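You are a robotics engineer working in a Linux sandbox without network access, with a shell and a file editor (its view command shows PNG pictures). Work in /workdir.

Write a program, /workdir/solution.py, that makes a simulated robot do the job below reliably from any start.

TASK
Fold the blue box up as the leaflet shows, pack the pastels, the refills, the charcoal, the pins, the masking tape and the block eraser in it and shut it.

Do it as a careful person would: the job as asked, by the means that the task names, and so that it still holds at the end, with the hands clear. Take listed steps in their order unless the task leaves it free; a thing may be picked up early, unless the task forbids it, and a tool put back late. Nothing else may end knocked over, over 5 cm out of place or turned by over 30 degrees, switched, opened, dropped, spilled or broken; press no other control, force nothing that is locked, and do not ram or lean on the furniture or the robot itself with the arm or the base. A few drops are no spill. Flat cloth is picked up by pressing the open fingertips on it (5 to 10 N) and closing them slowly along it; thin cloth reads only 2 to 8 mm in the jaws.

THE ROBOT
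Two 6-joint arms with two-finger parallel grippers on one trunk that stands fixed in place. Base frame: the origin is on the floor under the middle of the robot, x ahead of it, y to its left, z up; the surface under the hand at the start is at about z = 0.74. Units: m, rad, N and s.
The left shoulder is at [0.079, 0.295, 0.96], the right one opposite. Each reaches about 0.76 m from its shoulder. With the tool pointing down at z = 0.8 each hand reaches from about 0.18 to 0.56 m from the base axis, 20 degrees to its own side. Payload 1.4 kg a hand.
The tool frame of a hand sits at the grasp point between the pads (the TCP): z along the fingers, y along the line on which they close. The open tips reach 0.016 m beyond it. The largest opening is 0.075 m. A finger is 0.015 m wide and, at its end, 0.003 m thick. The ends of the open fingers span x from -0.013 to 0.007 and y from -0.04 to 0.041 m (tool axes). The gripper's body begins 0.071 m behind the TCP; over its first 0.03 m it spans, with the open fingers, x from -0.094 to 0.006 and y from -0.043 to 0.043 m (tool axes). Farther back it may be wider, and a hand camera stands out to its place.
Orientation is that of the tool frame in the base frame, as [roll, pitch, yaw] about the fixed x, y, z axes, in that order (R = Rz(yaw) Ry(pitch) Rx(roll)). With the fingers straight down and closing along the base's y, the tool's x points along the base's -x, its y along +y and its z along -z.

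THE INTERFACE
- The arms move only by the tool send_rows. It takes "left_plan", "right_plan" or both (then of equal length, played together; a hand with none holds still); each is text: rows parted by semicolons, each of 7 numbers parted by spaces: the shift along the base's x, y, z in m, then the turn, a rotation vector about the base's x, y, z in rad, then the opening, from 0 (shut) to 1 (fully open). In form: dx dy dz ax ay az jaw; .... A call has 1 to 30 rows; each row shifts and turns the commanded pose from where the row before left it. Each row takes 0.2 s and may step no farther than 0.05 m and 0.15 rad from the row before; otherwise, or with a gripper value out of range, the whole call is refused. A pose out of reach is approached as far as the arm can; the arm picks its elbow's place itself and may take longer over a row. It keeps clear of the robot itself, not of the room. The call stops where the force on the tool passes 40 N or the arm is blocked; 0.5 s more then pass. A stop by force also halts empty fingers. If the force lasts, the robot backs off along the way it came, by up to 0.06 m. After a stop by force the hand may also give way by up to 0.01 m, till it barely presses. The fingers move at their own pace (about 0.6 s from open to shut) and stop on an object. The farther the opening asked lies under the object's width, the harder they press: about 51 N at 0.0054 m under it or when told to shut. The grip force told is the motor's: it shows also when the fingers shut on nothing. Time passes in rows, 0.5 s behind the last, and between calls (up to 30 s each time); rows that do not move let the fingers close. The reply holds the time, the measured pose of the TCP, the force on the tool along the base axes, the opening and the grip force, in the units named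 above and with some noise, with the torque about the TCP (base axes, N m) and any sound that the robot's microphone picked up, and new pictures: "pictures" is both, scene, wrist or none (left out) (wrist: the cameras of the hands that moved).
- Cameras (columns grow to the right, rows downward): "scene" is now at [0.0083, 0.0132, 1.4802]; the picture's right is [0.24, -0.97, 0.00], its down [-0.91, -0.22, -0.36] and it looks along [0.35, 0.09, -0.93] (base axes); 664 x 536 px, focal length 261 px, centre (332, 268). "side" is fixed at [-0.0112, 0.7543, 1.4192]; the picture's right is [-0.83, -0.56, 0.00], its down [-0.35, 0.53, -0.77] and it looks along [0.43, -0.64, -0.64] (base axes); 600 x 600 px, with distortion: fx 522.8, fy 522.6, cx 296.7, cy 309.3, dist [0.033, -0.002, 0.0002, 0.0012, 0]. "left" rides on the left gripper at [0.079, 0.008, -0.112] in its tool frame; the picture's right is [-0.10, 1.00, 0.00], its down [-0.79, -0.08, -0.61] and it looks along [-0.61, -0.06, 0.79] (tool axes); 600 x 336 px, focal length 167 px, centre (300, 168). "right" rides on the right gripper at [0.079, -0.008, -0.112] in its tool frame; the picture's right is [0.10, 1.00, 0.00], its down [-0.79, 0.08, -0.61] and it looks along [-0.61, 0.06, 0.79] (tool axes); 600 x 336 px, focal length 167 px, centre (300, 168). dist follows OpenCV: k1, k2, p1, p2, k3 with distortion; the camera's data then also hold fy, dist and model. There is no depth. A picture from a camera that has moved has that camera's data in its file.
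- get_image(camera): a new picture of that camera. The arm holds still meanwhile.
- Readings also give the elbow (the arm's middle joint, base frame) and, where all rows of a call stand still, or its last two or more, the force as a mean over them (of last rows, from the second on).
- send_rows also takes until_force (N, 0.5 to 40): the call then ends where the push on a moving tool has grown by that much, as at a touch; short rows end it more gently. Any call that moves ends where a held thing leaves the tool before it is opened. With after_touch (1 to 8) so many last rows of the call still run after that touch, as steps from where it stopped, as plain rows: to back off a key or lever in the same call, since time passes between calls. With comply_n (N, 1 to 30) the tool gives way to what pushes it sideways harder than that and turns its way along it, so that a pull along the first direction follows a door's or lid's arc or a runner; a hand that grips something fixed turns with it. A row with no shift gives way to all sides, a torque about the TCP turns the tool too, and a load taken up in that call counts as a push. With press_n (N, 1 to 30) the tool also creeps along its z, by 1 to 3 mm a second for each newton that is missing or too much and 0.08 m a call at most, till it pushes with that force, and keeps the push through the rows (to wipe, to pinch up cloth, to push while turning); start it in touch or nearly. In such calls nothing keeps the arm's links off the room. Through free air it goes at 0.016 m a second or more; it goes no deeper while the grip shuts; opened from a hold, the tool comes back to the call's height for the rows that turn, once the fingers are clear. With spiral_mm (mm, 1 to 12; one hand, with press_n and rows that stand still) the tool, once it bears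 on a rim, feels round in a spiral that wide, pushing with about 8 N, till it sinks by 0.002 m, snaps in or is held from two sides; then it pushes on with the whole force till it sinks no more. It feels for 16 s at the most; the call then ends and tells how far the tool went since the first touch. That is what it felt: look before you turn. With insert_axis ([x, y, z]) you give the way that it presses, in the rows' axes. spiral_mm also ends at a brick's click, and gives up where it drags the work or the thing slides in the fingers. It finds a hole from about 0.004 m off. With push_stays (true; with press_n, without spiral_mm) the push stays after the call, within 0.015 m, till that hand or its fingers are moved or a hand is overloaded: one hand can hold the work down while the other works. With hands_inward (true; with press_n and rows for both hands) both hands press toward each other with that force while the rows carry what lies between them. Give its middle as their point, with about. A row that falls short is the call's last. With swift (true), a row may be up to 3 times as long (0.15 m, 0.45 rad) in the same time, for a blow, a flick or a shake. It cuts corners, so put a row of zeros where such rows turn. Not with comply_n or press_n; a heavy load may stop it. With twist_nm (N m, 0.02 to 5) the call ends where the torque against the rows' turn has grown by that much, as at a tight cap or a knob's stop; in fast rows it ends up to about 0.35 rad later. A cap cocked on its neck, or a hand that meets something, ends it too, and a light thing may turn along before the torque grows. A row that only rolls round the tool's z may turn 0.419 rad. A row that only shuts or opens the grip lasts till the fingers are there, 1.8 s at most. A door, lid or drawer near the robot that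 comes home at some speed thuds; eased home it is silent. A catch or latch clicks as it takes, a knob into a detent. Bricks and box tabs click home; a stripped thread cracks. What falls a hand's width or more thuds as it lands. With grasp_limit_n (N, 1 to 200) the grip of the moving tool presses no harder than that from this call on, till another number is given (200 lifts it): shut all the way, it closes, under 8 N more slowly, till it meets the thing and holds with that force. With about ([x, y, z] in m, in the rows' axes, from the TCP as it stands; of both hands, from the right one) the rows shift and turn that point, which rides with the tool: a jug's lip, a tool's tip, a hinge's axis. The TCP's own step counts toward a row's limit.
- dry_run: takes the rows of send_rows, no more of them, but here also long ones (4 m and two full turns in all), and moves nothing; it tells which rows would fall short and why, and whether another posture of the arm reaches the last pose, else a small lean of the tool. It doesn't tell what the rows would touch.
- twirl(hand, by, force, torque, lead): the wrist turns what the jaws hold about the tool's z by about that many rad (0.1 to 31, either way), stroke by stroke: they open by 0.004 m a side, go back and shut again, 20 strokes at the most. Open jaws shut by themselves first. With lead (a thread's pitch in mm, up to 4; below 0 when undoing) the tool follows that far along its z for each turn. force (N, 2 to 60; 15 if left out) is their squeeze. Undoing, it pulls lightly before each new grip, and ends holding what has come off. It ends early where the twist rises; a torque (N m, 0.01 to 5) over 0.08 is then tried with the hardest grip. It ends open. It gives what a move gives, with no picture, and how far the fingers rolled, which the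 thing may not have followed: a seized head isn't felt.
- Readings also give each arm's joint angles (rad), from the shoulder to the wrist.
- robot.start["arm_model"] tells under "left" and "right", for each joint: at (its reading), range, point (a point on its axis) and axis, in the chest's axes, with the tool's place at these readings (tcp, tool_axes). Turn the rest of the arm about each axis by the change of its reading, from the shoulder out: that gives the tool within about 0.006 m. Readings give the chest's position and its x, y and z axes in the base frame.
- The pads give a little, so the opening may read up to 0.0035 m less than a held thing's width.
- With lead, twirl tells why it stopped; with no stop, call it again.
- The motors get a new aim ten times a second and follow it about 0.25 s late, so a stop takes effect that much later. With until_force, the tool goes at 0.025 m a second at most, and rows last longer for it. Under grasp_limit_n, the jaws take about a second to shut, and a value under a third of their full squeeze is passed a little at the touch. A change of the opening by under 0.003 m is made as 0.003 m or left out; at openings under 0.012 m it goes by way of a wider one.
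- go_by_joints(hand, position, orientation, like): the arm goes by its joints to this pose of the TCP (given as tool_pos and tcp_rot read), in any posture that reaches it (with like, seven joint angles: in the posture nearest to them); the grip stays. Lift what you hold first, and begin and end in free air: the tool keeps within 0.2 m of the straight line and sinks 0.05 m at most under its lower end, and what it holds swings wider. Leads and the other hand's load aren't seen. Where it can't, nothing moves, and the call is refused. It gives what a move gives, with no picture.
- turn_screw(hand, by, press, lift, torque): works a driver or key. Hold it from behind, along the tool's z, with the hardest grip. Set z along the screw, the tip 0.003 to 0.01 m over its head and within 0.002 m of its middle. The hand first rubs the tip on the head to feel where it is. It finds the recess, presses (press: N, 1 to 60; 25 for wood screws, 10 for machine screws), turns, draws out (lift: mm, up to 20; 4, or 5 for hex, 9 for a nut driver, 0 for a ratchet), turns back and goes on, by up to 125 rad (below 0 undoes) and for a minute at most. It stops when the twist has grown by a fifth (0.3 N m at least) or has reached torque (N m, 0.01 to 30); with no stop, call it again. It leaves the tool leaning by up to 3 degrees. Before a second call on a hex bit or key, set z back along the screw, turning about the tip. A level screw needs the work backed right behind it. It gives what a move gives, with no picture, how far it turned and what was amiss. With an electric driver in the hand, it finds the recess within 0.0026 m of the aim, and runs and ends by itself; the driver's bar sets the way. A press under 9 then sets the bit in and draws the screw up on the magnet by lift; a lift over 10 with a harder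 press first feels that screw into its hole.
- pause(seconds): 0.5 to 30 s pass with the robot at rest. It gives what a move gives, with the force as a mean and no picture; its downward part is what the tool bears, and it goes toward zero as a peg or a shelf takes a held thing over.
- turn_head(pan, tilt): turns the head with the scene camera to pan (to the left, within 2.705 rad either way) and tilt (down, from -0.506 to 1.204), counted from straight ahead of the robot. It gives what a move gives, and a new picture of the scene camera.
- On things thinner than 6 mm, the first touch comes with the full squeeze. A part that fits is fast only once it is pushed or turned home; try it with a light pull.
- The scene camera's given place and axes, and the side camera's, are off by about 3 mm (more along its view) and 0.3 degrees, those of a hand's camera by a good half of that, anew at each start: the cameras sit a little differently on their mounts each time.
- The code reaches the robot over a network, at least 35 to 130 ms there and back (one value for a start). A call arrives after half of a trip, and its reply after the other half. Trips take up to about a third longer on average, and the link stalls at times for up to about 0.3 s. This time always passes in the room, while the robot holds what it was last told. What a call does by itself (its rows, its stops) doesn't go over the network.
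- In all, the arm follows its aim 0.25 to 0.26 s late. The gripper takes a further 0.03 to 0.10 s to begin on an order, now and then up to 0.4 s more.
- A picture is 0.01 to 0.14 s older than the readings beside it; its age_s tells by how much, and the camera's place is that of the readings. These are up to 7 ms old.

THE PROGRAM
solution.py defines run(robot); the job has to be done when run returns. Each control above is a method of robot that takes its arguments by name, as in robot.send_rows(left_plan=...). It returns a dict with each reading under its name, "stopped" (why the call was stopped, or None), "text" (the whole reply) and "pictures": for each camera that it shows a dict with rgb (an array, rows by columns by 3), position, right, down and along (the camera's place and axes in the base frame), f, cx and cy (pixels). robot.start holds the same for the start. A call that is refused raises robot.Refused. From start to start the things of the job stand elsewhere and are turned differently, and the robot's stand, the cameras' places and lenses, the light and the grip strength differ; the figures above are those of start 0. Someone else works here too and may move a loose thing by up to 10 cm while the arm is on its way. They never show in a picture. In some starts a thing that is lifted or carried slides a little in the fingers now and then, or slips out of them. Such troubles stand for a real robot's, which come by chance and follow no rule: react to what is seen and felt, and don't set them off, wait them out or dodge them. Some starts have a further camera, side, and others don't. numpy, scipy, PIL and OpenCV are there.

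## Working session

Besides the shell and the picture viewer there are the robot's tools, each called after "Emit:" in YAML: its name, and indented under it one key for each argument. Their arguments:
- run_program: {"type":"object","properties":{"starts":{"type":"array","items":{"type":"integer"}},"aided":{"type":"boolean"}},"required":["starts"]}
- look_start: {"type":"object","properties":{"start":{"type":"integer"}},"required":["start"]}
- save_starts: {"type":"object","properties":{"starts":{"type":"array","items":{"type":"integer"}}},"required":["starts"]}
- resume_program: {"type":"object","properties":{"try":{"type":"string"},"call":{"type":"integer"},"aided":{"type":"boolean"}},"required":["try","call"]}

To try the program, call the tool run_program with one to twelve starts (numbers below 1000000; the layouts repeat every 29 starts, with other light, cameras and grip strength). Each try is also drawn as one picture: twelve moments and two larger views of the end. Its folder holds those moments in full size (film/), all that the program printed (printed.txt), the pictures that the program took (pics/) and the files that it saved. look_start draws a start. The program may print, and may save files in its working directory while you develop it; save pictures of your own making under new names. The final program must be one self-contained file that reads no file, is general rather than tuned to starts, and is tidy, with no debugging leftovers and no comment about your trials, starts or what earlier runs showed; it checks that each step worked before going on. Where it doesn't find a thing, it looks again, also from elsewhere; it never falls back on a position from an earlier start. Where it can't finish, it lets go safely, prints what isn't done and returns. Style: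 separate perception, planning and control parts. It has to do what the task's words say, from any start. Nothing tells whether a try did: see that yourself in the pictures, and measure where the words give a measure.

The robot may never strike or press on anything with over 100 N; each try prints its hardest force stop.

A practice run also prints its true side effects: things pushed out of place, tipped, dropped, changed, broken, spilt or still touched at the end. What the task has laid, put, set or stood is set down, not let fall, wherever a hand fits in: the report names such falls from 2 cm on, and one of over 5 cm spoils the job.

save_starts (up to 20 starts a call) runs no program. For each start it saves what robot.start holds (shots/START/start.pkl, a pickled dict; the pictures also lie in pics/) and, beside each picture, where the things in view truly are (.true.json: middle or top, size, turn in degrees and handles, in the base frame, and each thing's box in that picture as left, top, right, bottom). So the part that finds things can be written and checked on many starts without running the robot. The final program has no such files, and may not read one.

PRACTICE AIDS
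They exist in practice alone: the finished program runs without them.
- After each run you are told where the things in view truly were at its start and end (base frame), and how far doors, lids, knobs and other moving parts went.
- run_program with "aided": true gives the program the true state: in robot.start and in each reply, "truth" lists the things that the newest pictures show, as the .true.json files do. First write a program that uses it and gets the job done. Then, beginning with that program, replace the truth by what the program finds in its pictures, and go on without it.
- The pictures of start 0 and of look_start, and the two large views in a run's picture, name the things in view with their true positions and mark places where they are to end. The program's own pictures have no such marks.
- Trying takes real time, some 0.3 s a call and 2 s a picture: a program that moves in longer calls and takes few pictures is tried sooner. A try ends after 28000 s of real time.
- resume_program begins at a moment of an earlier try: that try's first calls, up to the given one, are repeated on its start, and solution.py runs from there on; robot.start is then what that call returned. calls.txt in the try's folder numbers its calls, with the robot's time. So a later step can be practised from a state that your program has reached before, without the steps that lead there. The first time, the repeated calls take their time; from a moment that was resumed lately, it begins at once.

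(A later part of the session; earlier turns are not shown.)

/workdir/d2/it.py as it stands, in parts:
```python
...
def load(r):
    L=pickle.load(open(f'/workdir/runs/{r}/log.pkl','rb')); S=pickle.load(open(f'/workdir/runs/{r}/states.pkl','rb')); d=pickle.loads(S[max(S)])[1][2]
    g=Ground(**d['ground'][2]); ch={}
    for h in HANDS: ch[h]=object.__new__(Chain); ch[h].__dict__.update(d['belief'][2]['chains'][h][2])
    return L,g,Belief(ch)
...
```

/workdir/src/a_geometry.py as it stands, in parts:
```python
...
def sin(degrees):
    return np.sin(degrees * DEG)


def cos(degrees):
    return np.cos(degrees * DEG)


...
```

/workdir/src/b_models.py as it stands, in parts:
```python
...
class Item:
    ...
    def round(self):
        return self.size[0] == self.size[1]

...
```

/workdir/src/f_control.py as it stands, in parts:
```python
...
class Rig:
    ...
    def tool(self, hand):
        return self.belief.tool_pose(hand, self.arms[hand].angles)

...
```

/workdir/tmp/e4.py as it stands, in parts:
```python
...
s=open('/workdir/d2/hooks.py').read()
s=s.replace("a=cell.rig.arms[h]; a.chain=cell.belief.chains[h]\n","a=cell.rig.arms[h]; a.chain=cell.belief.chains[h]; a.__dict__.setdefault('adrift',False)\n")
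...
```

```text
truly, at the start (base frame, m): blue box middle [0.486, 0.036, 0.741], turned 4.0 degrees; pastels middle [0.467, 0.422, 0.753], turned -89.0 degrees; blue box inside top [0.486, 0.037, 0.743], turned 4.0 degrees; refills middle [0.437, -0.275, 0.753], turned -70.0 degrees; charcoal middle [0.552, 0.418, 0.753], turned -99.0 degrees; pins middle [0.519, -0.251, 0.753], turned -80.0 degrees; masking tape middle [0.637, 0.414, 0.754], turned -90.0 degrees; block eraser middle [0.601, -0.227, 0.753], turned -71.0 degrees; blue box left back ear middle [0.36, 0.124, 0.741], turned to 0.0 degrees (shut 90.0, open 0.0); blue box left lid wing middle [0.364, 0.221, 0.741], turned to 0.0 degrees (shut 90.0, open 0.0); blue box left front ear middle [0.373, -0.072, 0.741], turned to -0.0 degrees (shut 90.0, open 0.0); blue box left side middle [0.366, 0.027, 0.741], turned to 0.0 degrees (shut 90.0, open 0.0); blue box lid middle [0.473, 0.225, 0.741], turned to 0.0 degrees (shut 90.0, open 0.0); blue box back wall middle [0.48, 0.133, 0.741], turned to -0.0 degrees (shut 90.0, open 0.0); blue box front wall middle [0.493, -0.062, 0.741], turned to -0.0 degrees (shut 90.0, open 0.0); blue box wall top middle [0.495, -0.089, 0.741], turned to -0.0 degrees (shut 90.0, open 0.0)
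truly, at the end (base frame, m): blue box middle [0.381, -0.08, 0.741], turned -1.0 degrees; pastels middle [0.337, -0.051, 0.751], turned -1.0 degrees; blue box inside top [0.381, -0.079, 0.743], turned -1.0 degrees; refills middle [0.426, -0.096, 0.751], turned 1.0 degrees; charcoal middle [0.339, -0.108, 0.751], turned 179.0 degrees; pins middle [0.445, -0.054, 0.751], turned -109.0 degrees; masking tape middle [0.399, -0.041, 0.752], turned -91.0 degrees; block eraser middle [0.424, -0.119, 0.751], turned -178.0 degrees; blue box left front ear middle [0.313, -0.15, 0.765], turned to 89.6 degrees (shut 90.0, open 0.0); blue box wall top middle [0.38, -0.151, 0.789], turned to 88.6 degrees (shut 90.0, open 0.0); felt pad middle [0.552, 0.418, 0.742], turned -93.0 degrees; blue box front wall middle [0.38, -0.155, 0.765], turned to 89.4 degrees (shut 90.0, open 0.0); blue box inner wall middle [0.38, -0.147, 0.766], turned to 90.5 degrees (shut 90.0, open 0.0); blue box lid flap middle [0.38, -0.143, 0.77], turned to 87.2 degrees (shut 90.0, open 0.0); cork pad middle [0.523, -0.256, 0.742], turned -72.0 degrees; blue box right front ear middle [0.448, -0.152, 0.765], turned to 89.6 degrees (shut 90.0, open 0.0)
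truly, parts that move: blue box left back ear turns from 90 (shut) to 0 (open) degrees: 0 at the start, -34.2 to 156.2 on the way, 89.9 at the end; blue box left lid wing turns from 90 (shut) to 0 (open) degrees: 0 at the start, 0 to 151.9 on the way, 88.3 at the end; blue box left front ear turns from 90 (shut) to 0 (open) degrees: -0 at the start, -33.6 to 146 on the way, 89.6 at the end; blue box left side turns from 90 (shut) to 0 (open) degrees: 0 at the start, 0 to 149.7 on the way, 89.6 at the end; blue box lid turns from 90 (shut) to 0 (open) degrees: 0 at the start, -0.5 to 94.3 on the way, 92.3 at the end; blue box back wall turns from 90 (shut) to 0 (open) degrees: -0 at the start, -1.1 to 90.6 on the way, 88.4 at the end; blue box front wall turns from 90 (shut) to 0 (open) degrees: -0 at the start, -0.3 to 90.5 on the way, 89.4 at the end; blue box wall top turns from 90 (shut) to 0 (open) degrees: -0 at the start, -2.2 to 98.3 on the way, 88.6 at the end
The box is packed and shut.

start 223: the program ran to its end; ended at 1654 s after 768 calls; force stops 1, the hardest at 46 N; side effects: none; picture: runs/134_start223/film.png
truly, at the start (base frame, m): blue box middle [0.469, 0.044, 0.741], turned -13.0 degrees; pastels middle [0.45, 0.408, 0.753], turned 104.0 degrees; blue box inside top [0.47, 0.046, 0.743], turned -13.0 degrees; refills middle [0.43, -0.321, 0.753], turned 77.0 degrees; charcoal middle [0.366, 0.394, 0.753], turned 94.0 degrees; pins middle [0.348, -0.295, 0.753], turned 67.0 degrees; masking tape middle [0.282, 0.38, 0.754], turned 103.0 degrees; block eraser middle [0.267, -0.27, 0.753], turned 76.0 degrees; blue box left front ear middle [0.33, -0.027, 0.741], turned to -0.0 degrees (shut 90.0, open 0.0);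 blue box left back ear middle [0.373, 0.165, 0.741], turned to 0.0 degrees (shut 90.0, open 0.0); blue box left lid wing middle [0.404, 0.257, 0.741], turned to 0.0 degrees (shut 90.0, open 0.0); blue box inner wall middle [0.436, -0.103, 0.741], turned to 0.0 degrees (shut 90.0, open 0.0); blue box wall top middle [0.442, -0.078, 0.741], turned to -0.0 degrees (shut 90.0, open 0.0); blue box front wall middle [0.448, -0.051, 0.741], turned to -0.0 degrees (shut 90.0, open 0.0); blue box left side middle [0.352, 0.07, 0.741], turned to 0.0 degrees (shut 90.0, open 0.0); blue box back wall middle [0.49, 0.139, 0.741], turned to -0.0 degrees (shut 90.0, open 0.0)
truly, at the end (base frame, m): blue box middle [0.428, -0.078, 0.741], turned 16.0 degrees; pastels middle [0.378, -0.065, 0.751], turned 15.0 degrees; refills middle [0.469, -0.085, 0.751], turned 17.0 degrees; charcoal middle [0.401, -0.113, 0.751], turned 16.0 degrees; pins middle [0.483, -0.038, 0.751], turned 83.0 degrees; masking tape middle [0.434, -0.034, 0.752], turned 118.0 degrees; block eraser middle [0.481, -0.109, 0.751], turned -167.0 degrees; felt pad middle [0.366, 0.394, 0.742], turned 100.0 degrees; cork pad middle [0.348, -0.295, 0.742], turned 73.0 degrees; rocker button middle [0.53, -0.43, 0.748], turned -90.0 degrees; square button middle [0.53, -0.485, 0.748], turned -90.0 degrees; blue box left front ear middle [0.382, -0.164, 0.765], turned to 89.6 degrees (shut 90.0, open 0.0); handset back shell middle [0.503, -0.64, 0.75], turned -90.0 degrees; square button middle [0.58, -0.43, 0.748], turned -90.0 degrees; blue box wall top middle [0.447, -0.146, 0.789], turned to 90.1 degrees (shut 90.0, open 0.0); big round button middle [0.58, -0.485, 0.748], turned -90.0 degrees
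truly, parts that move: blue box left front ear turns from 90 (shut) to 0 (open) degrees: -0 at the start, -52.7 to 146.7 on the way, 89.6 at the end; blue box left back ear turns from 90 (shut) to 0 (open) degrees: 0 at the start, -53.1 to 156.3 on the way, 89.7 at the end; blue box left lid wing turns from 90 (shut) to 0 (open) degrees: 0 at the start, 0 to 152.2 on the way, 88.4 at the end; blue box inner wall turns from 90 (shut) to 0 (open) degrees: 0 at the start, -0.1 to 115.6 on the way, 89.1 at the end; blue box wall top turns from 90 (shut) to 0 (open) degrees: -0 at the start, -0.2 to 91.4 on the way, 90.1 at the end; blue box front wall turns from 90 (shut) to 0 (open) degrees: -0 at the start, -0.2 to 90.5 on the way, 89.4 at the end; blue box left side turns from 90 (shut) to 0 (open) degrees: 0 at the start, 0 to 155.1 on the way, 89.7 at the end; blue box back wall turns from 90 (shut) to 0 (open) degrees: -0 at the start, -2.5 to 90.6 on the way, 87.4 at the end
The box is packed and shut.

start 224: the program ran to its end; ended at 1556 s after 720 calls; force stops 0; side effects: none; picture: runs/134_start224/film.png
truly, at the start (base frame, m): blue box middle [0.445, -0.019, 0.741], turned 13.0 degrees; pastels middle [0.34, 0.435, 0.753], turned -110.0 degrees; blue box inside top [0.444, -0.017, 0.743], turned 13.0 degrees; refills middle [0.597, -0.294, 0.753], turned 91.0 degrees; charcoal middle [0.418, 0.401, 0.753], turned -120.0 degrees; pins middle [0.512, -0.291, 0.753], turned 81.0 degrees; masking tape middle [0.495, 0.366, 0.754], turned -111.0 degrees; block eraser middle [0.427, -0.287, 0.753], turned 90.0 degrees; blue box left side middle [0.328, -0.046, 0.741], turned to 0.0 degrees (shut 90.0, open 0.0); blue box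 lid middle [0.401, 0.167, 0.741], turned to 0.0 degrees (shut 90.0, open 0.0); blue box left lid wing middle [0.294, 0.144, 0.741], turned to 0.0 degrees (shut 90.0, open 0.0); blue box left front ear middle [0.351, -0.143, 0.741], turned to -0.0 degrees (shut 90.0, open 0.0); blue box lid flap middle [0.381, 0.252, 0.741], turned to 0.0 degrees (shut 90.0, open 0.0); blue box left back ear middle [0.306, 0.049, 0.741], turned to 0.0 degrees (shut 90.0, open 0.0); blue box back wall middle [0.422, 0.077, 0.741], turned to -0.0 degrees (shut 90.0, open 0.0); blue box front wall middle [0.467, -0.114, 0.741], turned to -0.0 degrees (shut 90.0, open 0.0)
truly, at the end (base frame, m): blue box middle [0.384, -0.084, 0.741], turned 5.0 degrees; pastels middle [0.334, -0.064, 0.751], turned -175.0 degrees; blue box inside top [0.384, -0.083, 0.743], turned 5.0 degrees; refills middle [0.428, -0.097, 0.751], turned 5.0 degrees; charcoal middle [0.344, -0.113, 0.751], turned -175.0 degrees; pins middle [0.437, -0.056, 0.751], turned 86.0 degrees; block eraser middle [0.43, -0.125, 0.751], turned -176.0 degrees; felt pad middle [0.418, 0.401, 0.742], turned -114.0 degrees; blue box left front ear middle [0.323, -0.161, 0.765], turned to 89.6 degrees (shut 90.0, open 0.0); blue box wall top middle [0.39, -0.155, 0.789], turned to 88.4 degrees (shut 90.0, open 0.0); blue box front wall middle [0.39, -0.158, 0.765], turned to 89.4 degrees (shut 90.0, open 0.0); cork pad middle [0.512, -0.29, 0.742], turned 87.0 degrees; blue box inner wall middle [0.39, -0.151, 0.766], turned to 90.8 degrees (shut 90.0, open 0.0); blue box lid flap middle [0.389, -0.147, 0.768], turned to 86.6 degrees (shut 90.0, open 0.0); rocker button middle [0.58, -0.43, 0.748], turned -90.0 degrees; square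 button middle [0.58, -0.485, 0.748], turned -90.0 degrees
truly, parts that move: blue box left side turns from 90 (shut) to 0 (open) degrees: 0 at the start, 0 to 148.5 on the way, 89.6 at the end; blue box lid turns from 90 (shut) to 0 (open) degrees: 0 at the start, -0.3 to 94.9 on the way, 93 at the end; blue box left lid wing turns from 90 (shut) to 0 (open) degrees: 0 at the start, 0 to 152.1 on the way, 88.3 at the end; blue box left front ear turns from 90 (shut) to 0 (open) degrees: -0 at the start, -28.5 to 146 on the way, 89.6 at the end; blue box lid flap turns from 90 (shut) to 0 (open) degrees: 0 at the start, 0 to 143.4 on the way, 86.6 at the end; blue box left back ear turns from 90 (shut) to 0 (open) degrees: 0 at the start, -29.1 to 157 on the way, 89.5 at the end; blue box back wall turns from 90 (shut) to 0 (open) degrees: -0 at the start, -2 to 90.6 on the way, 87.4 at the end; blue box front wall turns from 90 (shut) to 0 (open) degrees: -0 at the start, -0.2 to 90.5 on the way, 89.4 at the end
The box is packed and shut.
```

View /workdir/runs/134_start218/film.png

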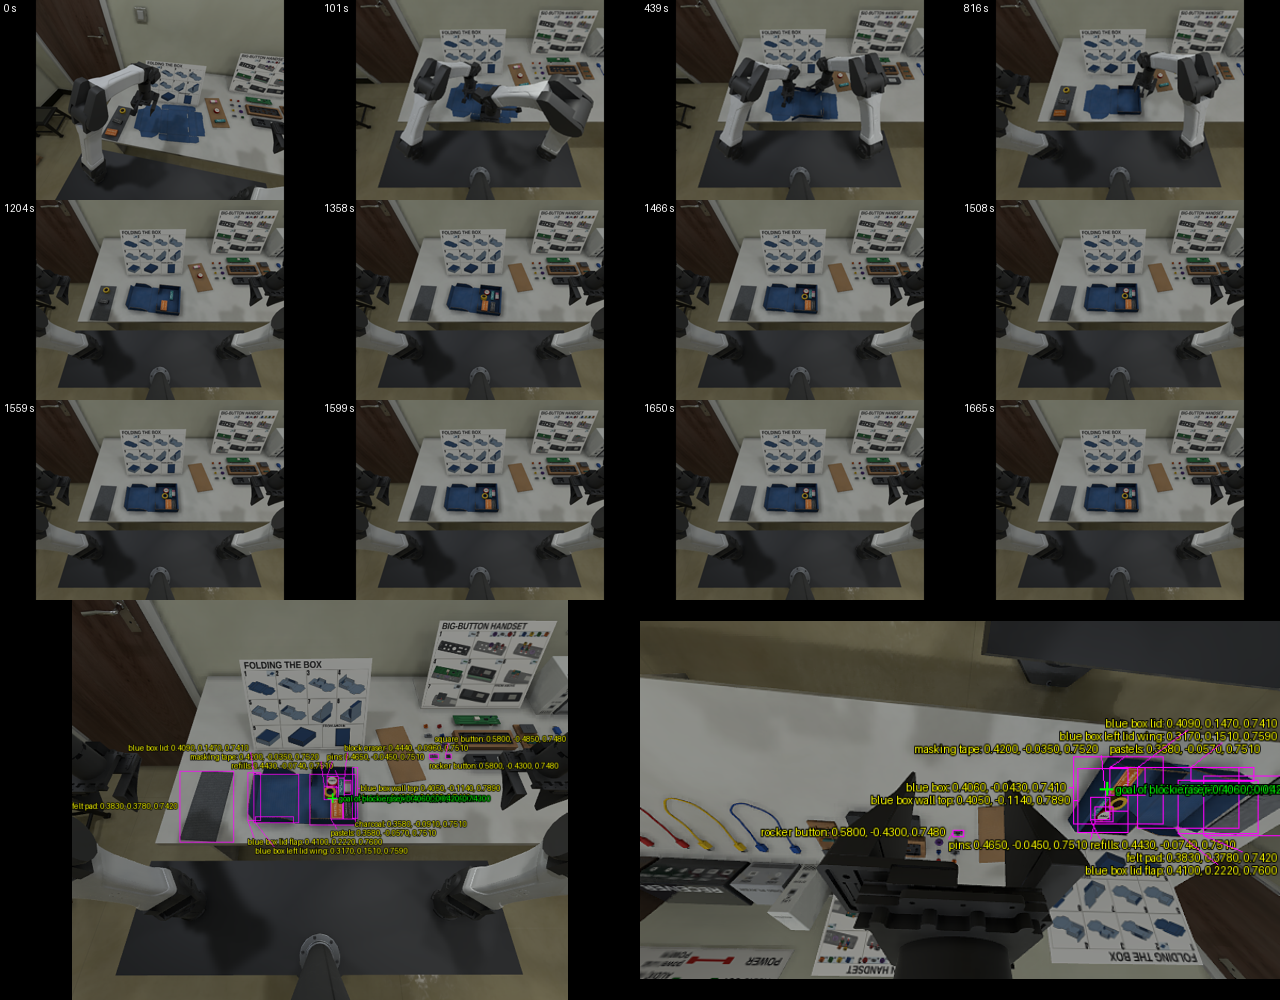

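```bash
cd /workdir && cp solution.py solution_134.py && ls runs/134_start218 && ls runs/134_start218/pics | grep png | tail -75 | tr '\n' ' '; grep -n -i "stop\|heard\|thud" runs/134_start218/calls.txt | cut -c1-200 | tail; tail -5 runs/134_start218/calls.txt | cut -c1-200
```

```text
calls.txt
film
film.png
pics
printed.txt
solution.py
590_right.png 596_right.png 601_right.png 603_scene.png 604_scene.png 606_left.png 610_left.png 617_left.png 623_left.png 625_scene.png 626_scene.png 628_right.png 632_right.png 638_right.png 643_right.png 645_scene.png 646_scene.png 648_left.png 650_left.png 656_left.png 662_left.png 664_scene.png 665_scene.png 667_right.png 669_right.png 675_right.png 680_right.png 683_left.png 690_scene.png 691_scene.png 693_right.png 698_scene.png 699_scene.png 701_left.png 708_scene.png 709_scene.png 711_left.png 713_left.png 715_left.png 718_right.png 720_right.png 727_right.png 731_scene.png 732_scene.png 734_right.png 737_scene.png 738_scene.png 740_right.png 749_scene.png 750_scene.png 752_left.png 755_scene.png 756_scene.png 758_left.png 761_scene.png 762_scene.png 764_right.png 767_scene.png 768_scene.png 770_right.png 773_scene.png 774_scene.png 776_right.png 779_scene.png 780_scene.png 782_right.png 785_scene.png 786_scene.png 788_right.png 791_scene.png 792_scene.png 794_right.png 797_scene.png 798_scene.png 800_right.png 744 1649.9 s get_image
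745 1656.9 s send_rows
746 1657.0 s get_image
747 1661.5 s send_rows
748 1665.3 s send_rows
```

```bash
cd /workdir && python3 - <<'E'
import cv2,numpy as np
d='runs/134_start218/pics/'
ims=[]
for n in '665_scene 680_right 683_left 690_scene 693_right 698_scene 701_left 708_scene 711_left 713_left 715_left 718_right 720_right 727_right 731_scene 734_right'.split():
    im=cv2.imread(d+n+'.png')
    if 'scene' in n: im=cv2.resize(im[200:340,200:450],(400,224),interpolation=cv2.INTER_CUBIC)
    else: im=cv2.resize(im[::-1,::-1],(400,224))
    im=np.ascontiguousarray((255*(im/255.)**0.7).astype(np.uint8)); cv2.putText(im,n,(3,14),0,.5,(0,255,255),1); ims.append(im)
cv2.imwrite('tmp/w.png',np.vstack([np.hstack(ims[i:i+4]) for i in range(0,16,4)]))
E
sed -n 630,700p runs/134_start218/calls.txt | tr '\n' ';' | sed 's/ s / /g;s/send_rows/R/g;s/get_image/I/g'
```

```text
630 1346.6 R;631 1347.6 R;632 1348.5 R;633 1349.9 R;634 1351.9 R;635 1356.7 R;636 1357.8 turn_head;637 1357.9 I;638 1365.0 R;639 1365.0 I;640 1368.0 R;641 1369.1 R;642 1371.3 R;643 1374.7 R;644 1375.8 turn_head;645 1375.8 I;646 1385.0 R;647 1385.0 I;648 1388.3 R;649 1389.2 R;650 1390.3 R;651 1391.7 R;652 1393.7 R;653 1398.3 R;654 1399.3 turn_head;655 1399.4 I;656 1406.7 R;657 1406.8 I;658 1411.3 R;659 1411.4 I;660 1414.5 R;661 1414.6 I;662 1428.3 R;663 1432.0 R;664 1432.0 I;665 1439.5 R;666 1439.6 I;667 1445.4 R;668 1446.8 R;669 1447.7 R;670 1454.3 R;671 1455.8 R;672 1457.6 R;673 1457.7 I;674 1459.3 R;675 1461.3 R;676 1465.1 R;677 1466.2 turn_head;678 1466.3 I;679 1473.1 R;680 1473.2 I;681 1477.5 R;682 1481.2 R;683 1482.2 turn_head;684 1482.3 I;685 1489.2 R;686 1489.3 I;687 1493.0 R;688 1493.9 R;689 1494.9 R;690 1496.3 R;691 1497.4 R;692 1500.8 R;693 1503.0 R;694 1506.4 R;695 1507.5 turn_head;696 1507.5 I;697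 1515.5 R;698 1515.5 I;699 1522.9 R;700 1527.0 R;
```

View /workdir/tmp/w.png

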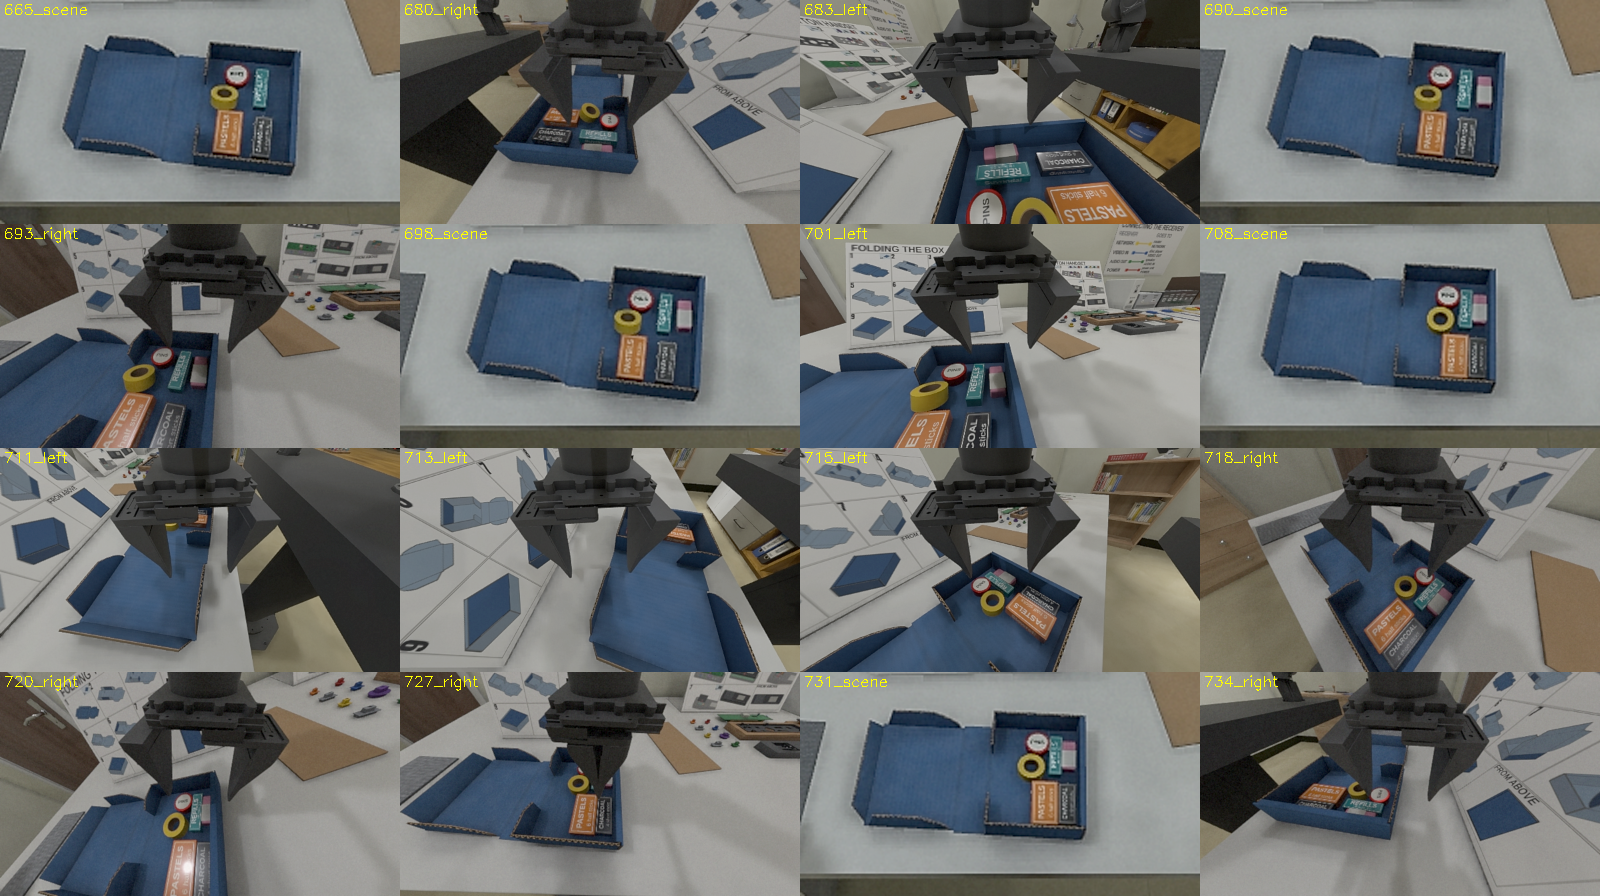

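```bash
cd /workdir && sed -n '1,/^def pinch_up/p' src/h_skills.py; sed -n 700,748p runs/134_start218/calls.txt | tr '\n' ';' | sed 's/ s / /g;s/send_rows/R/g;s/get_image/I/g'; echo; sed -n 605,630p runs/134_start218/calls.txt | tr '\n' ';' | sed 's/ s / /g;s/send_rows/R/g;s/get_image/I/g'; cat runs/134_start218/pics/701_left.json | head -50 | tr -d ' \n'
```

```text
# ======================================================================================
# Skills
# ======================================================================================

def drag(cell, grip, goal):
    """Draw the flat blank over the table, in short strokes, since the fingers slip on it."""
    cell.travel({hand: above.on(cell.box) for hand, above in zip(HANDS, grip.pair(HOVER))})
    cell.look("left")
    for hand, pressing in zip(HANDS, grip.pair()):
        cell.place(hand, pressing.shifted(z=7))
        cell.touch(hand, pressing)
    for _ in range(8):
        far = length(goal.corners() - cell.box.corners()).max()
        if far < 10:
            break
        aim, paths = cell.box.toward(goal, min(1.3, 75 / far)), {}
        cell.go_both([grip.pair(10)], dwell=1)
        cell.go_both([grip.pair(), grip.pair(press=6)], step=4)
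        for hand, pressing in zip(HANDS, grip.pair(press=6)):
            start, end = pressing.on(cell.box), pressing.on(aim)
            way = apply(end.pose, TIP) - apply(start.pose, TIP)
            force = start.force + 3.5 * way / max(length(way), 1)
            paths[hand] = [pressing.on(cell.box.toward(aim, share))._replace(force=force)
                           for share in (0.02, 0.5, 1)] + [end, end.shifted(z=12)]
        cell.rig.move(paths, step=12)
        reached = cell.box.toward(aim, 0.66)
        cell.belief.expect_place((reached.x, reached.y, reached.yaw), 8)
        cell.go_both([grip.pair(HOVER)], dwell=1)
        cell.look("left", reaches=(24, 14, 7, 3))
    cell.go_both([grip.pair(HOVER + 20)])


def slide(cell, grip, goal):
    """Move the box over the table by one of its walls."""
    hand = grip.hand
    cell.approach(hand, grip.pose(HOVER, 48))
    cell.place(hand, grip.pose(gap=48))
    if cell.shut(hand, grip.pose(), 25) > 14:
        raise Trouble("the wall is not between the fingers")
    path = [grip.pose().shifted(z=3).on(cell.box.toward(goal, share)) for share in np.linspace(0, 1, 6)]
    cell.rig.move({hand: path + [grip.pose().on(goal)]}, step=14, turn=0.05, dwell=1)
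    cell.belief.expect_place((goal.x, goal.y, goal.yaw), 5)
    cell.release(hand, grip.pose(gap=40), grip.pose(HOVER + 15, 40))
    cell.look(hand)


def prepare(cell, ways, shapes=(), spots=(), press=23):
    """Choose a way, slide the box if there is no room for any, and hold it down."""
    least = 75 if cell.packed else -60 if cell.box.angles["front"] > 10 else -np.inf
    spots = [spot for spot in spots if spot[1] > least]
    if cell.setbacks > 1:       # what has failed twice is better done another way
        chance = np.random.default_rng(cell.setbacks)
        ways = [replace(way, cost=way.cost + chance.uniform(0, 10)) for way in ways]
        chance.shuffle(spots)
    for moves in range(4):
        plan = cell.planner.arrange(ways, shapes, spots, press, moves)
        if not plan.grip:
            break
        (drag if isinstance(plan.grip, Drag) else slide)(cell, plan.grip, plan.box)
    if plan.room < 0:
        raise Trouble("the arms have no room for it")
    if plan.hold:
        cell.hold_down(OTHER[plan.way.hand], plan.hold)
    return plan.way


def shapes_with(cell, *changes):
    return [cell.box.angles] + [cell.box.folded(change).angles for change in changes]


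def pinch_up(cell, name):
700 1527.0 R;701 1528.0 turn_head;702 1528.1 I;703 1533.9 R;704 1534.0 I;705 1537.4 R;706 1539.4 R;707 1540.5 turn_head;708 1540.6 I;709 1548.7 R;710 1548.8 I;711 1554.3 R;712 1558.1 R;713 1559.2 turn_head;714 1559.3 I;715 1567.1 R;716 1567.2 I;717 1574.0 R;718 1577.8 R;719 1578.9 turn_head;720 1579.0 I;721 1586.7 R;722 1586.7 I;723 1593.6 R;724 1597.4 R;725 1598.5 turn_head;726 1598.5 I;727 1606.7 R;728 1606.8 I;729 1612.4 R;730 1616.3 R;731 1617.4 turn_head;732 1617.5 I;733 1625.5 R;734 1625.5 I;735 1630.7 R;736 1634.5 R;737 1635.5 turn_head;738 1635.6 I;739 1642.0 R;740 1642.1 I;741 1645.7 R;742 1648.7 R;743 1649.8 turn_head;744 1649.9 I;745 1656.9 R;746 1657.0 I;747 1661.5 R;748 1665.3 R;
605 1293.1 R;606 1294.3 R;607 1296.3 R;608 1296.4 I;609 1300.6 R;610 1301.7 turn_head;611 1301.7 I;612 1308.8 R;613 1308.8 I;614 1311.0 R;615 1311.1 I;616 1314.9 R;617 1315.9 R;618 1318.0 R;619 1319.4 R;620 1322.6 R;621 1322.7 I;622 1324.2 R;623 1326.6 R;624 1327.9 R;625 1329.9 R;626 1330.0 I;627 1338.2 R;628 1343.4 R;629 1343.5 I;630 1346.6 R;{"position":[0.2868,-0.1128,0.8997],"right":[0.1409,0.9881,-0.0607],"down":[0.4143,-0.0032,0.9101],"along":[0.8991,-0.1534,-0.4099],"f":167.4,"cx":300.0,"cy":168.0,"age_s":0.137}
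```

```bash
cd /workdir && python3 - <<'E'
import cv2,numpy as np
d='runs/134_start218/pics/'
ims=[]
for n in '690_scene 698_scene 708_scene 731_scene 737_scene 749_scene 755_scene 797_scene'.split():
    im=cv2.imread(d+n+'.png')
    im=cv2.resize(im[215:325,230:410],(540,330),interpolation=cv2.INTER_CUBIC)
    im=np.ascontiguousarray((255*(im/255.)**0.7).astype(np.uint8)); cv2.putText(im,n,(3,14),0,.5,(0,0,255),1); ims.append(im)
ims.append(np.zeros_like(im))
cv2.imwrite('tmp/w.png',np.vstack([np.hstack(ims[i:i+3]) for i in range(0,9,3)]))
E
```

```text
(no output)
```

View /workdir/tmp/w.png

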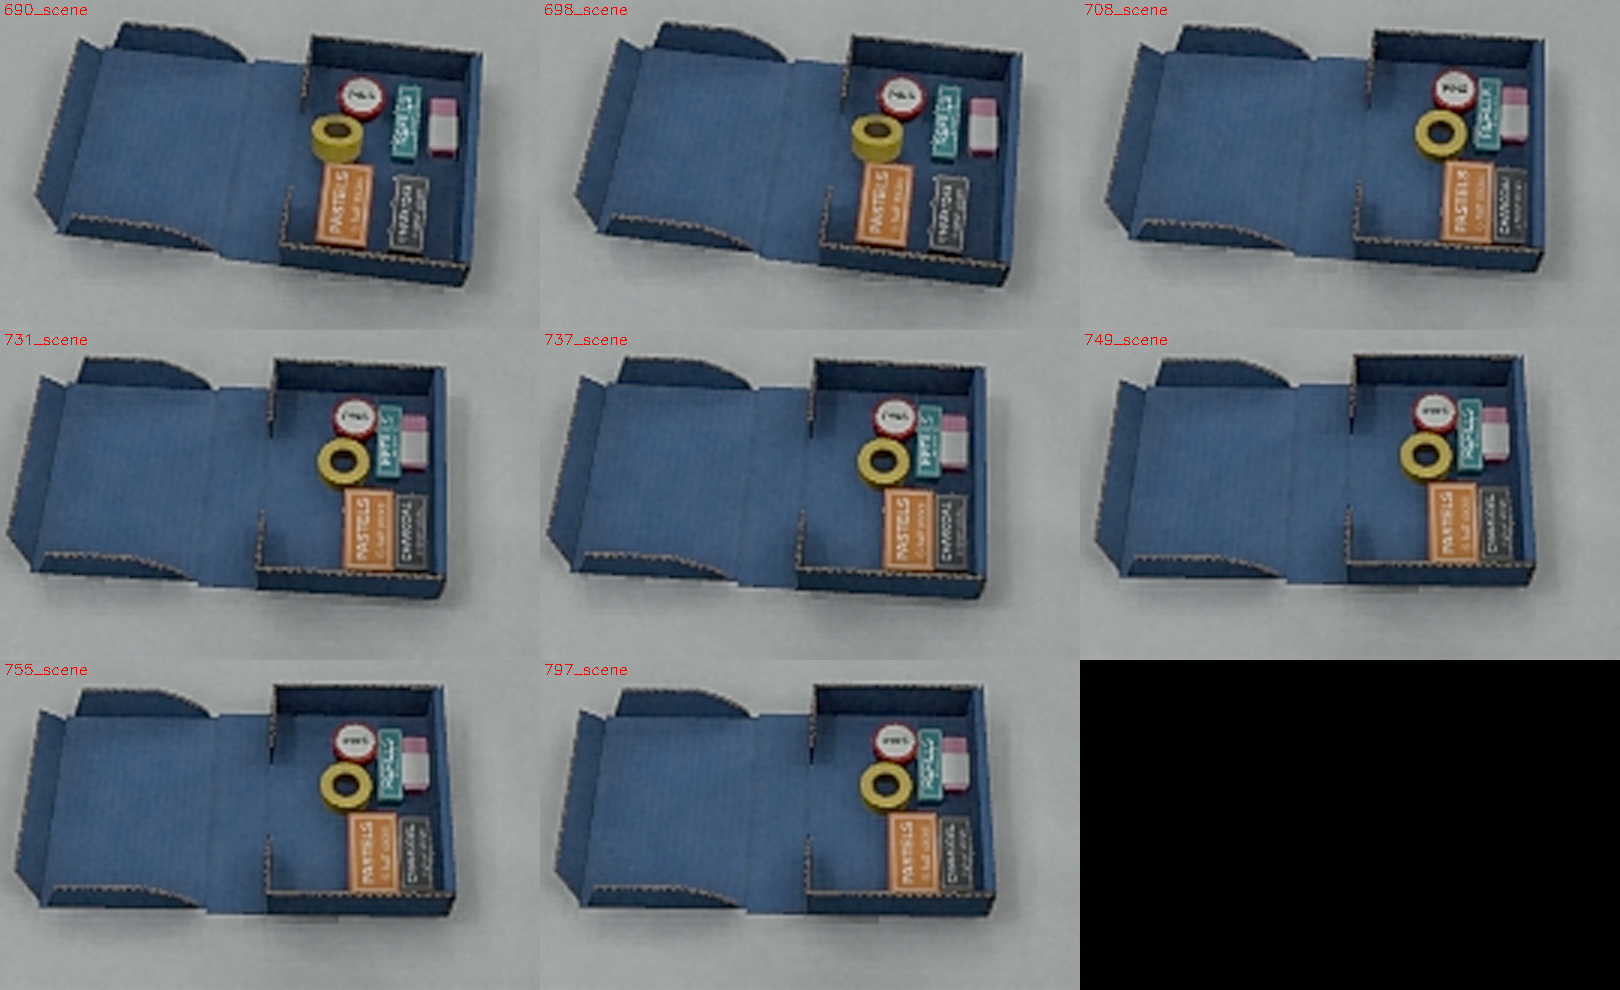

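```bash
cd /workdir && sed -n 141,200p d2/hooks.py; grep -h "Stow\|stow" runs/132_start197/trace.txt | cut -c1-170 | head -24
```

```text
    return None if not t else frame(about(Z,t['yaw']),np.array(t['centre'])*1e3-t['size'][2]*500*Z)
_li=locate_item
def locate_item(view,item,*a,**k):
    got=_li(view,item,*a,**k); true=_spot(item.name); cell=_S['cell']; t=_S['truth'].get(item.name) or {}
    view.rec.setdefault('items',[]).append((item.name,[x for x in a if isinstance(x,np.ndarray)],got)); view.rec['box']=cell.belief.mean[Belief.BOX].copy()
    if view.name!='scene' or item not in cell.loose or got is None or length(got[:2,3]-cell.loose[item][:2,3])>8:
        r=invert(cell.box.pose)@got if got is not None else None
        _say('  item',view.name[0],item.name,'none' if got is None else '%.0f,%.0f,%.0f y%.0f'%(*got[:3,3],heading(got[:2,0]))+(' in %.0f,%.0f y%.0f'%(*r[:2,3],wrap(heading(r[:2,0]),180)) if is_inside(r) else ''),'' if true is None else 'true %.0f,%.0f,%.0f y%.0f t%.0f'%(*true[:3,3],t['yaw'],t.get('tilt',0)))
    return true if AID_ITEMS else got
_stow=stow
def stow(cell,item,sure):
    _mark(cell); n0=_S['n']
    try: _stow(cell,item,sure)
    except Trouble as e: _say('TROUBLE',type(e).__name__,str(e)[:80]); _S['line'].append('[%s %s]'%(type(e).__name__,str(e)[:60])); raise
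    s=cell.packed.get(item); o='out' if s is None else '%+.0f%+.0f y%.0f'%(*(s[:2,3]-item.slot),offset(item,s,item.home)[1])
    _say('=> @%d'%n0,'stow',item.name,o); _S['line'].append(item.name[:3]+':'+o)
_sink=Workcell.sink
def sink(s,hand,w):
    _sink(s,hand,w); _say('  sink',_where(),'tip %.0f,%.0f,%.1f'%tuple(apply(s.tool(hand),TIP)),'F %.0f G %.0f g %.1f'%(_S['F'][hand][2],_S['G'][hand],s.rig.arms[hand].gap),'top=%s inn=%s lid=%s'%(_tru('top'),_tru('inner'),_tru('lid')))
Workcell.sink=sink
#541 Stow  room 20 hand=left cost=0 turn=0 tilt=0 grasp 0 t0 r0 s22  
#551   see stow:2842 l 253/277 box 362,-76,-3 (err -0.4,4.1,0.3) !nfe=82/90 
#556   see stow:2849 l 275/289 box 361,-77,-3 (err -0.8,3.4,0.0) !nfe=82/90 
#556 => @541 stow pastels +2+0 y1
#559 Stow  room 20 hand=right cost=0 turn=0 tilt=0 grasp 0 t0 r0 s22  
#565 Stow  room 20 hand=right cost=0 turn=0 tilt=0 grasp 0 t0 r0 s22  
#576   see stow:2842 r 171/179 box 363,-77,-3 (err 1.0,2.7,0.3) !nfe=83/90 
#581   see stow:2849 r 145/150 box 362,-77,-3 (err 0.5,3.4,0.3) !nfe=83/90 
#581 => @565 stow refills +2-1 y1
#584 Stow  room 20 hand=left cost=0 turn=0 tilt=0 grasp 0 t0 r0 s22  
#595   see stow:2842 l 227/260 box 361,-76,-3 (err -0.7,4.0,0.2) !nfe=83/90 
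#600   see stow:2849 l 259/272 box 362,-76,-3 (err -0.1,3.8,0.1) !nfe=82/90 
#600 => @584 stow charcoal +3+0 y1
#603 Stow  room 20 hand=right cost=9 turn=0 tilt=0 grasp 0 t0 r0 s22  
#613   see stow:2842 r 163/176 box 363,-77,-3 (err 1.2,3.4,0.1) 
#618   see stow:2849 r 167/172 box 365,-76,-3 (err 1.6,2.5,0.5) 
#618 => @603 stow pins -7-2 y0
#621 Stow  room 20 hand=left cost=1 turn=0 tilt=10 grasp 0 t0 r0 s22  
#632   see stow:2842 l 176/191 box 364,-75,-3 (err 0.8,3.7,0.5) 
#637   see stow:2849 l 178/179 box 363,-77,-3 (err -0.3,2.0,0.3) 
#637 => @621 stow masking tape +3+1 y0
#640 Stow  room 20 hand=right cost=1 turn=90 tilt=10 grasp 90 t10 r0 s22  
#650   see stow:2842 r 164/175 box 365,-74,-2 (err 2.3,4.8,0.8) !nfe=84/90 
#655   see stow:2849 r 175/185 box 365,-74,-2 (err 2.4,4.8,0.7) !nfe=84/90 
```

```bash
cd /workdir && cat > tmp/t14.py <<'E'
import pickle,glob,re,numpy as np,collections
SL={'pastels':(-46,26),'charcoal':(-42,-27),'masking tape':(16,37),'refills':(42,-16),'pins':(64,24),'block eraser':(42,-43)}
def rel(p,x,y,yaw):
    a=np.radians(yaw); d=np.array(p[:2])-(x,y); return np.array([d[0]*np.cos(a)+d[1]*np.sin(a),-d[0]*np.sin(a)+d[1]*np.cos(a)])
R=collections.defaultdict(list)
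for r in sorted(glob.glob('/workdir/runs/132_*')+glob.glob('/workdir/runs/124_*')):
    L=pickle.load(open(r+'/log.pkl','rb')); last=None
    for l in open(r+'/trace.txt'):
        m=re.match(r'#(\d+) Stow  room (\S+) hand=(\w+) cost=\S+ turn=(\S+) tilt=(\S+) grasp (\S+) t(\S+) r(\S+) s(\S+)',l)
        if m: last=m
        m=re.match(r'#(\d+) => @(\d+) stow (.*) ([-+]\d+)([-+]\d+) y',l)
        if m:
            n=int(m[1]); e=[e for e in L if e['n']<=n][-1]; t=e['truth'].get(m[3]); b=e['truth'].get('blue box')
            if not t or not b: continue
            tr=rel(np.array(t['centre'])*1e3,b['centre'][0]*1e3,b['centre'][1]*1e3,b['yaw'])-SL[m[3]]
            turn=float(last[4]); tool=rel(tr,0,0,turn)
            R[m[3]].append((r[-3:],last[3][0],turn,float(last[5]),float(last[6]),float(last[7]),float(last[8]),*tr.round(1),int(m[4]),int(m[5]),*tool.round(1),round(t.get('tilt',0))))
for k,v in R.items():
    a=np.array([x[7:13] for x in v]); print(k,len(v),'true',a[:,:2].mean(0).round(1),a[:,:2].std(0).round(1),'seen',a[:,2:4].mean(0).round(1),'tool',a[:,4:].mean(0).round(1),a[:,4:].std(0).round(1))
    if k in('pins','block eraser','masking tape'):
        for x in v: print('   ',*x)
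E
python3 tmp/t14.py
```

```text
pastels 21 true [ 0.1 -1.3] [1.9 1.4] seen [ 3.  -0.9] tool [ 0.1 -1.3] [1.9 1.4]
refills 19 true [ 0.5 -1.4] [1.7 0.9] seen [ 1.8 -0.3] tool [ 0.5 -1.4] [1.7 0.9]
charcoal 19 true [ 1.9 -0.1] [4.2 1.7] seen [ 5.5 -0.4] tool [ 1.9 -0.1] [4.2 1.7]
pins 19 true [-3. -1.] [3.4 1.6] seen [-1.4 -0.4] tool [-3.5 -1.1] [3.1 1.2]
    184 r 330.0 30.0 0.0 28.0 0.0 -2.6 1.3 0 2 -2.9 -0.1 0
    185 r 330.0 30.0 0.0 28.0 0.0 -2.5 3.1 -1 2 -3.7 1.4 0
    186 r 150.0 0.0 0.0 0.0 0.0 1.4 0.1 1 2 -1.2 -0.8 0
    187 r 0.0 0.0 0.0 0.0 0.0 -7.0 -1.0 -5 -1 -7.0 -1.0 0
    188 r 150.0 0.0 0.0 0.0 0.0 2.2 -2.2 2 -1 -3.0 0.8 0
    189 r 330.0 20.0 0.0 20.0 0.0 -0.7 -2.8 0 -2 0.8 -2.8 0
    191 r 0.0 0.0 0.0 0.0 0.0 -7.0 -1.0 -5 -1 -7.0 -1.0 0
    192 r 150.0 0.0 0.0 0.0 0.0 2.0 -1.0 2 0 -2.2 -0.1 0
    193 r 330.0 20.0 0.0 10.0 0.0 -2.2 -0.3 1 1 -1.7 -1.4 0
    155 r 0.0 0.0 0.0 0.0 0.0 -7.7 -0.9 -7 -1 -7.7 -0.9 0
    194 r 330.0 20.0 0.0 10.0 0.0 -0.6 -2.7 2 -3 0.9 -2.6 0
    195 r 0.0 0.0 0.0 0.0 0.0 -6.8 0.0 -5 1 -6.8 0.0 0
    196 r 0.0 0.0 0.0 0.0 0.0 -4.4 -2.1 -3 -2 -4.4 -2.1 0
    197 r 0.0 0.0 0.0 0.0 0.0 -9.0 -3.1 -7 -2 -9.0 -3.1 0
    198 r 0.0 20.0 0.0 10.0 0.0 0.8 -3.0 3 -2 0.8 -3.0 0
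    199 r 330.0 20.0 0.0 10.0 0.0 0.0 -2.0 2 -1 1.0 -1.7 0
    200 r 0.0 0.0 30.0 0.0 0.0 -5.8 -1.0 -3 0 -5.8 -1.0 0
    201 r 330.0 20.0 0.0 10.0 0.0 -2.6 0.7 -1 1 -2.6 -0.7 0
    202 r 0.0 0.0 0.0 0.0 0.0 -4.2 -1.1 -2 0 -4.2 -1.1 0
masking tape 18 true [1.1 1.7] [2.1 2.8] seen [ 1.7 -0.6] tool [1.1 1.1] [2.3 3. ]
    184 l 0.0 10.0 0.0 0.0 0.0 4.2 3.5 4 -1 4.2 3.5 0
    185 l 0.0 0.0 0.0 0.0 0.0 1.3 4.3 0 -1 1.3 4.3 0
    186 l 0.0 0.0 120.0 -10.0 0.0 4.9 4.2 6 -1 4.9 4.2 0
    187 l 0.0 0.0 0.0 0.0 0.0 1.0 1.0 1 -4 1.0 1.0 0
    188 l 210.0 0.0 120.0 0.0 0.0 -1.1 5.2 -3 -1 -1.7 -5.1 0
    189 l 0.0 0.0 0.0 0.0 0.0 -0.4 3.6 0 -1 -0.4 3.6 0
    191 l 0.0 10.0 240.0 0.0 0.0 4.0 4.0 5 -1 4.0 4.0 0
    192 l 210.0 0.0 120.0 0.0 0.0 0.0 5.0 -3 -2 -2.5 -4.3 0
    193 l 0.0 30.0 0.0 28.0 0.0 -0.6 4.6 0 0 -0.6 4.6 0
    155 l 0.0 10.0 0.0 0.0 0.0 -1.3 2.4 1 3 -1.3 2.4 0
    194 l 210.0 0.0 0.0 0.0 0.0 -0.3 -4.7 0 -5 2.6 3.9 0
    195 l 0.0 10.0 0.0 0.0 0.0 2.8 -1.3 4 0 2.8 -1.3 0
    196 l 0.0 30.0 0.0 35.0 0.0 0.3 0.1 3 1 0.3 0.1 0
    197 l 0.0 10.0 0.0 0.0 0.0 2.1 -0.0 3 1 2.1 -0.0 0
    198 l 0.0 20.0 0.0 20.0 0.0 2.9 -1.1 3 0 2.9 -1.1 0
    200 l 0.0 10.0 60.0 0.0 0.0 0.8 -2.4 3 -1 0.8 -2.4 0
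    201 l 0.0 30.0 0.0 35.0 0.0 -3.5 2.1 -2 3 -3.5 2.1 0
    202 l 0.0 20.0 0.0 10.0 0.0 2.3 -0.2 5 0 2.3 -0.2 0
block eraser 19 true [ 0.5 -0.8] [1.4 3.5] seen [0.5 1.5] tool [-1.3 -0.4] [3.4 1.3]
    184 r 90.0 10.0 90.0 20.0 0.0 1.3 -3.1 3 0 -3.1 -1.3 0
    185 r 90.0 10.0 90.0 0.0 0.0 0.8 -3.3 2 1 -3.3 -0.8 0
    186 r 90.0 10.0 90.0 0.0 0.0 -0.7 2.7 0 5 2.7 0.7 0
    187 r 0.0 0.0 0.0 0.0 0.0 2.7 1.8 3 5 2.7 1.8 0
    188 r 90.0 10.0 90.0 10.0 0.0 0.3 -1.3 1 5 -1.3 -0.3 0
    189 r 90.0 10.0 90.0 35.0 -8.0 -3.2 -7.7 -2 -5 -7.7 3.2 0
    191 r 90.0 10.0 90.0 0.0 0.0 2.0 5.0 1 6 5.0 -2.0 0
    192 r 90.0 10.0 90.0 10.0 0.0 1.0 -2.0 2 0 -2.0 -1.0 0
    193 r 90.0 10.0 90.0 20.0 0.0 2.3 -3.9 2 -1 -3.9 -2.3 0
    155 r 90.0 10.0 90.0 20.0 0.0 2.2 -5.3 2 -2 -5.3 -2.2 0
    194 r 90.0 0.0 270.0 -10.0 0.0 0.0 -1.6 -1 -1 -1.6 -0.0 0
    195 r 90.0 10.0 270.0 0.0 0.0 0.5 1.5 0 3 1.5 -0.5 0
    196 r 90.0 10.0 90.0 20.0 0.0 -1.2 -4.1 -2 -1 -4.1 1.2 0
    197 r 90.0 10.0 90.0 10.0 0.0 0.4 -0.8 0 2 -0.8 -0.4 0
    198 r 90.0 10.0 270.0 0.0 0.0 0.4 -2.8 -2 1 -2.8 -0.4 0
    198 l 270.0 30.0 270.0 28.0 8.0 -1.1 4.7 -2 0 -4.7 -1.1 0
    200 r 90.0 30.0 90.0 28.0 0.0 1.0 5.2 1 6 5.2 -1.0 0
    201 r 90.0 10.0 90.0 0.0 0.0 0.5 1.1 0 3 1.1 -0.5 0
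    202 r 90.0 10.0 90.0 0.0 0.0 1.2 -1.4 1 2 -1.4 -1.2 0
```

```bash
cd /workdir && python3 - <<'E'
import cv2,numpy as np,json
d='runs/134_start218/pics/'
ims=[]
for n in '740_right 752_left 758_left 764_right 770_right 776_right 788_right 794_right 800_right'.split():
    im=cv2.imread(d+n+'.png'); j=json.load(open(d+n+'.json'))
    im=cv2.resize(im[::-1,::-1],(450,252))
    im=np.ascontiguousarray((255*(im/255.)**0.7).astype(np.uint8)); cv2.putText(im,n+' '+str(np.round(j['position'],2)),(3,14),0,.5,(0,255,255),1); ims.append(im)
cv2.imwrite('tmp/w.png',np.vstack([np.hstack(ims[i:i+3]) for i in range(0,9,3)]))
E
cat src/d_items.py | sed -n '/^def locate_item/,/^def has_changed/p'; grep -n "ITEMS = " -B22 -A14 src/b_models.py | cut -c1-150
```

```text
def locate_item(view, item, ground, near=None, credible=lambda spot: True):
    """The spot of an item, anywhere on the table or near an expected one; None if it doesn't show."""
    def worth(match):
        return match[0] * (1 if near is None else 1 + 0.4 * ramp(length(match[1][:2, 3] - near[:2, 3]), 40, 15))

    def matches(lying, unshade):
        rough = [match for centre in centres
                 for match in match_item(view, lying, unshade, centre, TABLE + 4, 141, 3, range(0, 360, 12))
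                 if credible(match[1])]
        return [match for _, spot in sorted(rough, key=worth)[-4:]
                for match in match_item(view, lying, unshade, spot[:2, 3], ground.level(spot[:2, 3]), 9, 1,
                                        heading(spot[:2, 0]) + lattice((0, 180), range(-8, 9, 2)).sum(1))]

    centres = lattice((340, 620), range(-560, 561, 280)) if near is None else [near[:2, 3]]
    for lying in [item] + item.overturned:
        found = matches(lying, False) + (matches(lying, True) if view.name in HANDS else [])
        if found and max(map(worth, found)) > LEAST_LIKENESS[lying.pattern]:
            spot = max(found, key=worth)[1]
            return spot if near is None or spot[:3, 0] @ near[:3, 0] > 0 else spot @ frame(about(Z, 180))
    return None


def has_changed(view, earlier, spot):
251-        return [on_side] * (not self.round) + [replace(self, pattern="plain")] * (self.pattern in ("print", "label"))
252-
253-    def outside(self, x, y):
254-        """How far points lie outside its outline."""
255-        if self.round:
256-            return np.hypot(x, y) - self.size[0] / 2
257-        return np.maximum(abs(x) - self.size[0] / 2, abs(y) - self.size[1] / 2)
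258-
259-    def paint(self, x, y):
260-        """The light that its top gives off, which is the square of what a picture reads."""
261-        off, across = self.outside(x, y), y / self.size[1]
262-        if self.pattern == "print":     # a thin border and two lines of text
263-            text = 0.38 * (abs(across - 0.135) < 3.9 / self.size[1]) + 0.19 * (abs(across + 0.26) < 0.08)
264-            ink = 0.7 * ramp(abs(off + self.size[1] / 12), 1, 0) + text * (abs(x) < 0.375 * self.size[0])
265-        else:
266-            ink = {"brand": 0.35 * (abs(across) < 0.22) * (abs(x) < 0.35 * self.size[0]), "label": off < -3.7,
267-                   "core": off < -8.5, "sleeve": abs(x + 6.5) < 15, "plain": 0 * off}[self.pattern]
268-        plain = np.square(self.colour)
269-        return plain + ink[..., None] * ((0.02 if self.pattern == "core" else 1) - plain)
270-
271-
272-# The slots leave room for the fingers, and along the walls for the lid's wings and flap.
273:ITEMS = [
274-    Item("pastels", (72, 40, 17), (-46, 26), (0.93, 0.48, 0.1), "print"),
275-    Item("refills", (70, 20, 16), (42, -16), (0.24, 0.56, 0.56), "print"),
276-    Item("charcoal", (68, 28, 16), (-42, -27), (0.14, 0.14, 0.14), "print"),
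277-    Item("pins", (40, 40, 17), (64, 24), (0.75, 0.15, 0.13), "label"),
278-    Item("masking tape", (41, 41, 18), (16, 37), (0.95, 0.8, 0.18), "core"),
279-    Item("block eraser", (52, 22, 16), (42, -43), (1.0, 0.62, 0.77), "sleeve")]
```

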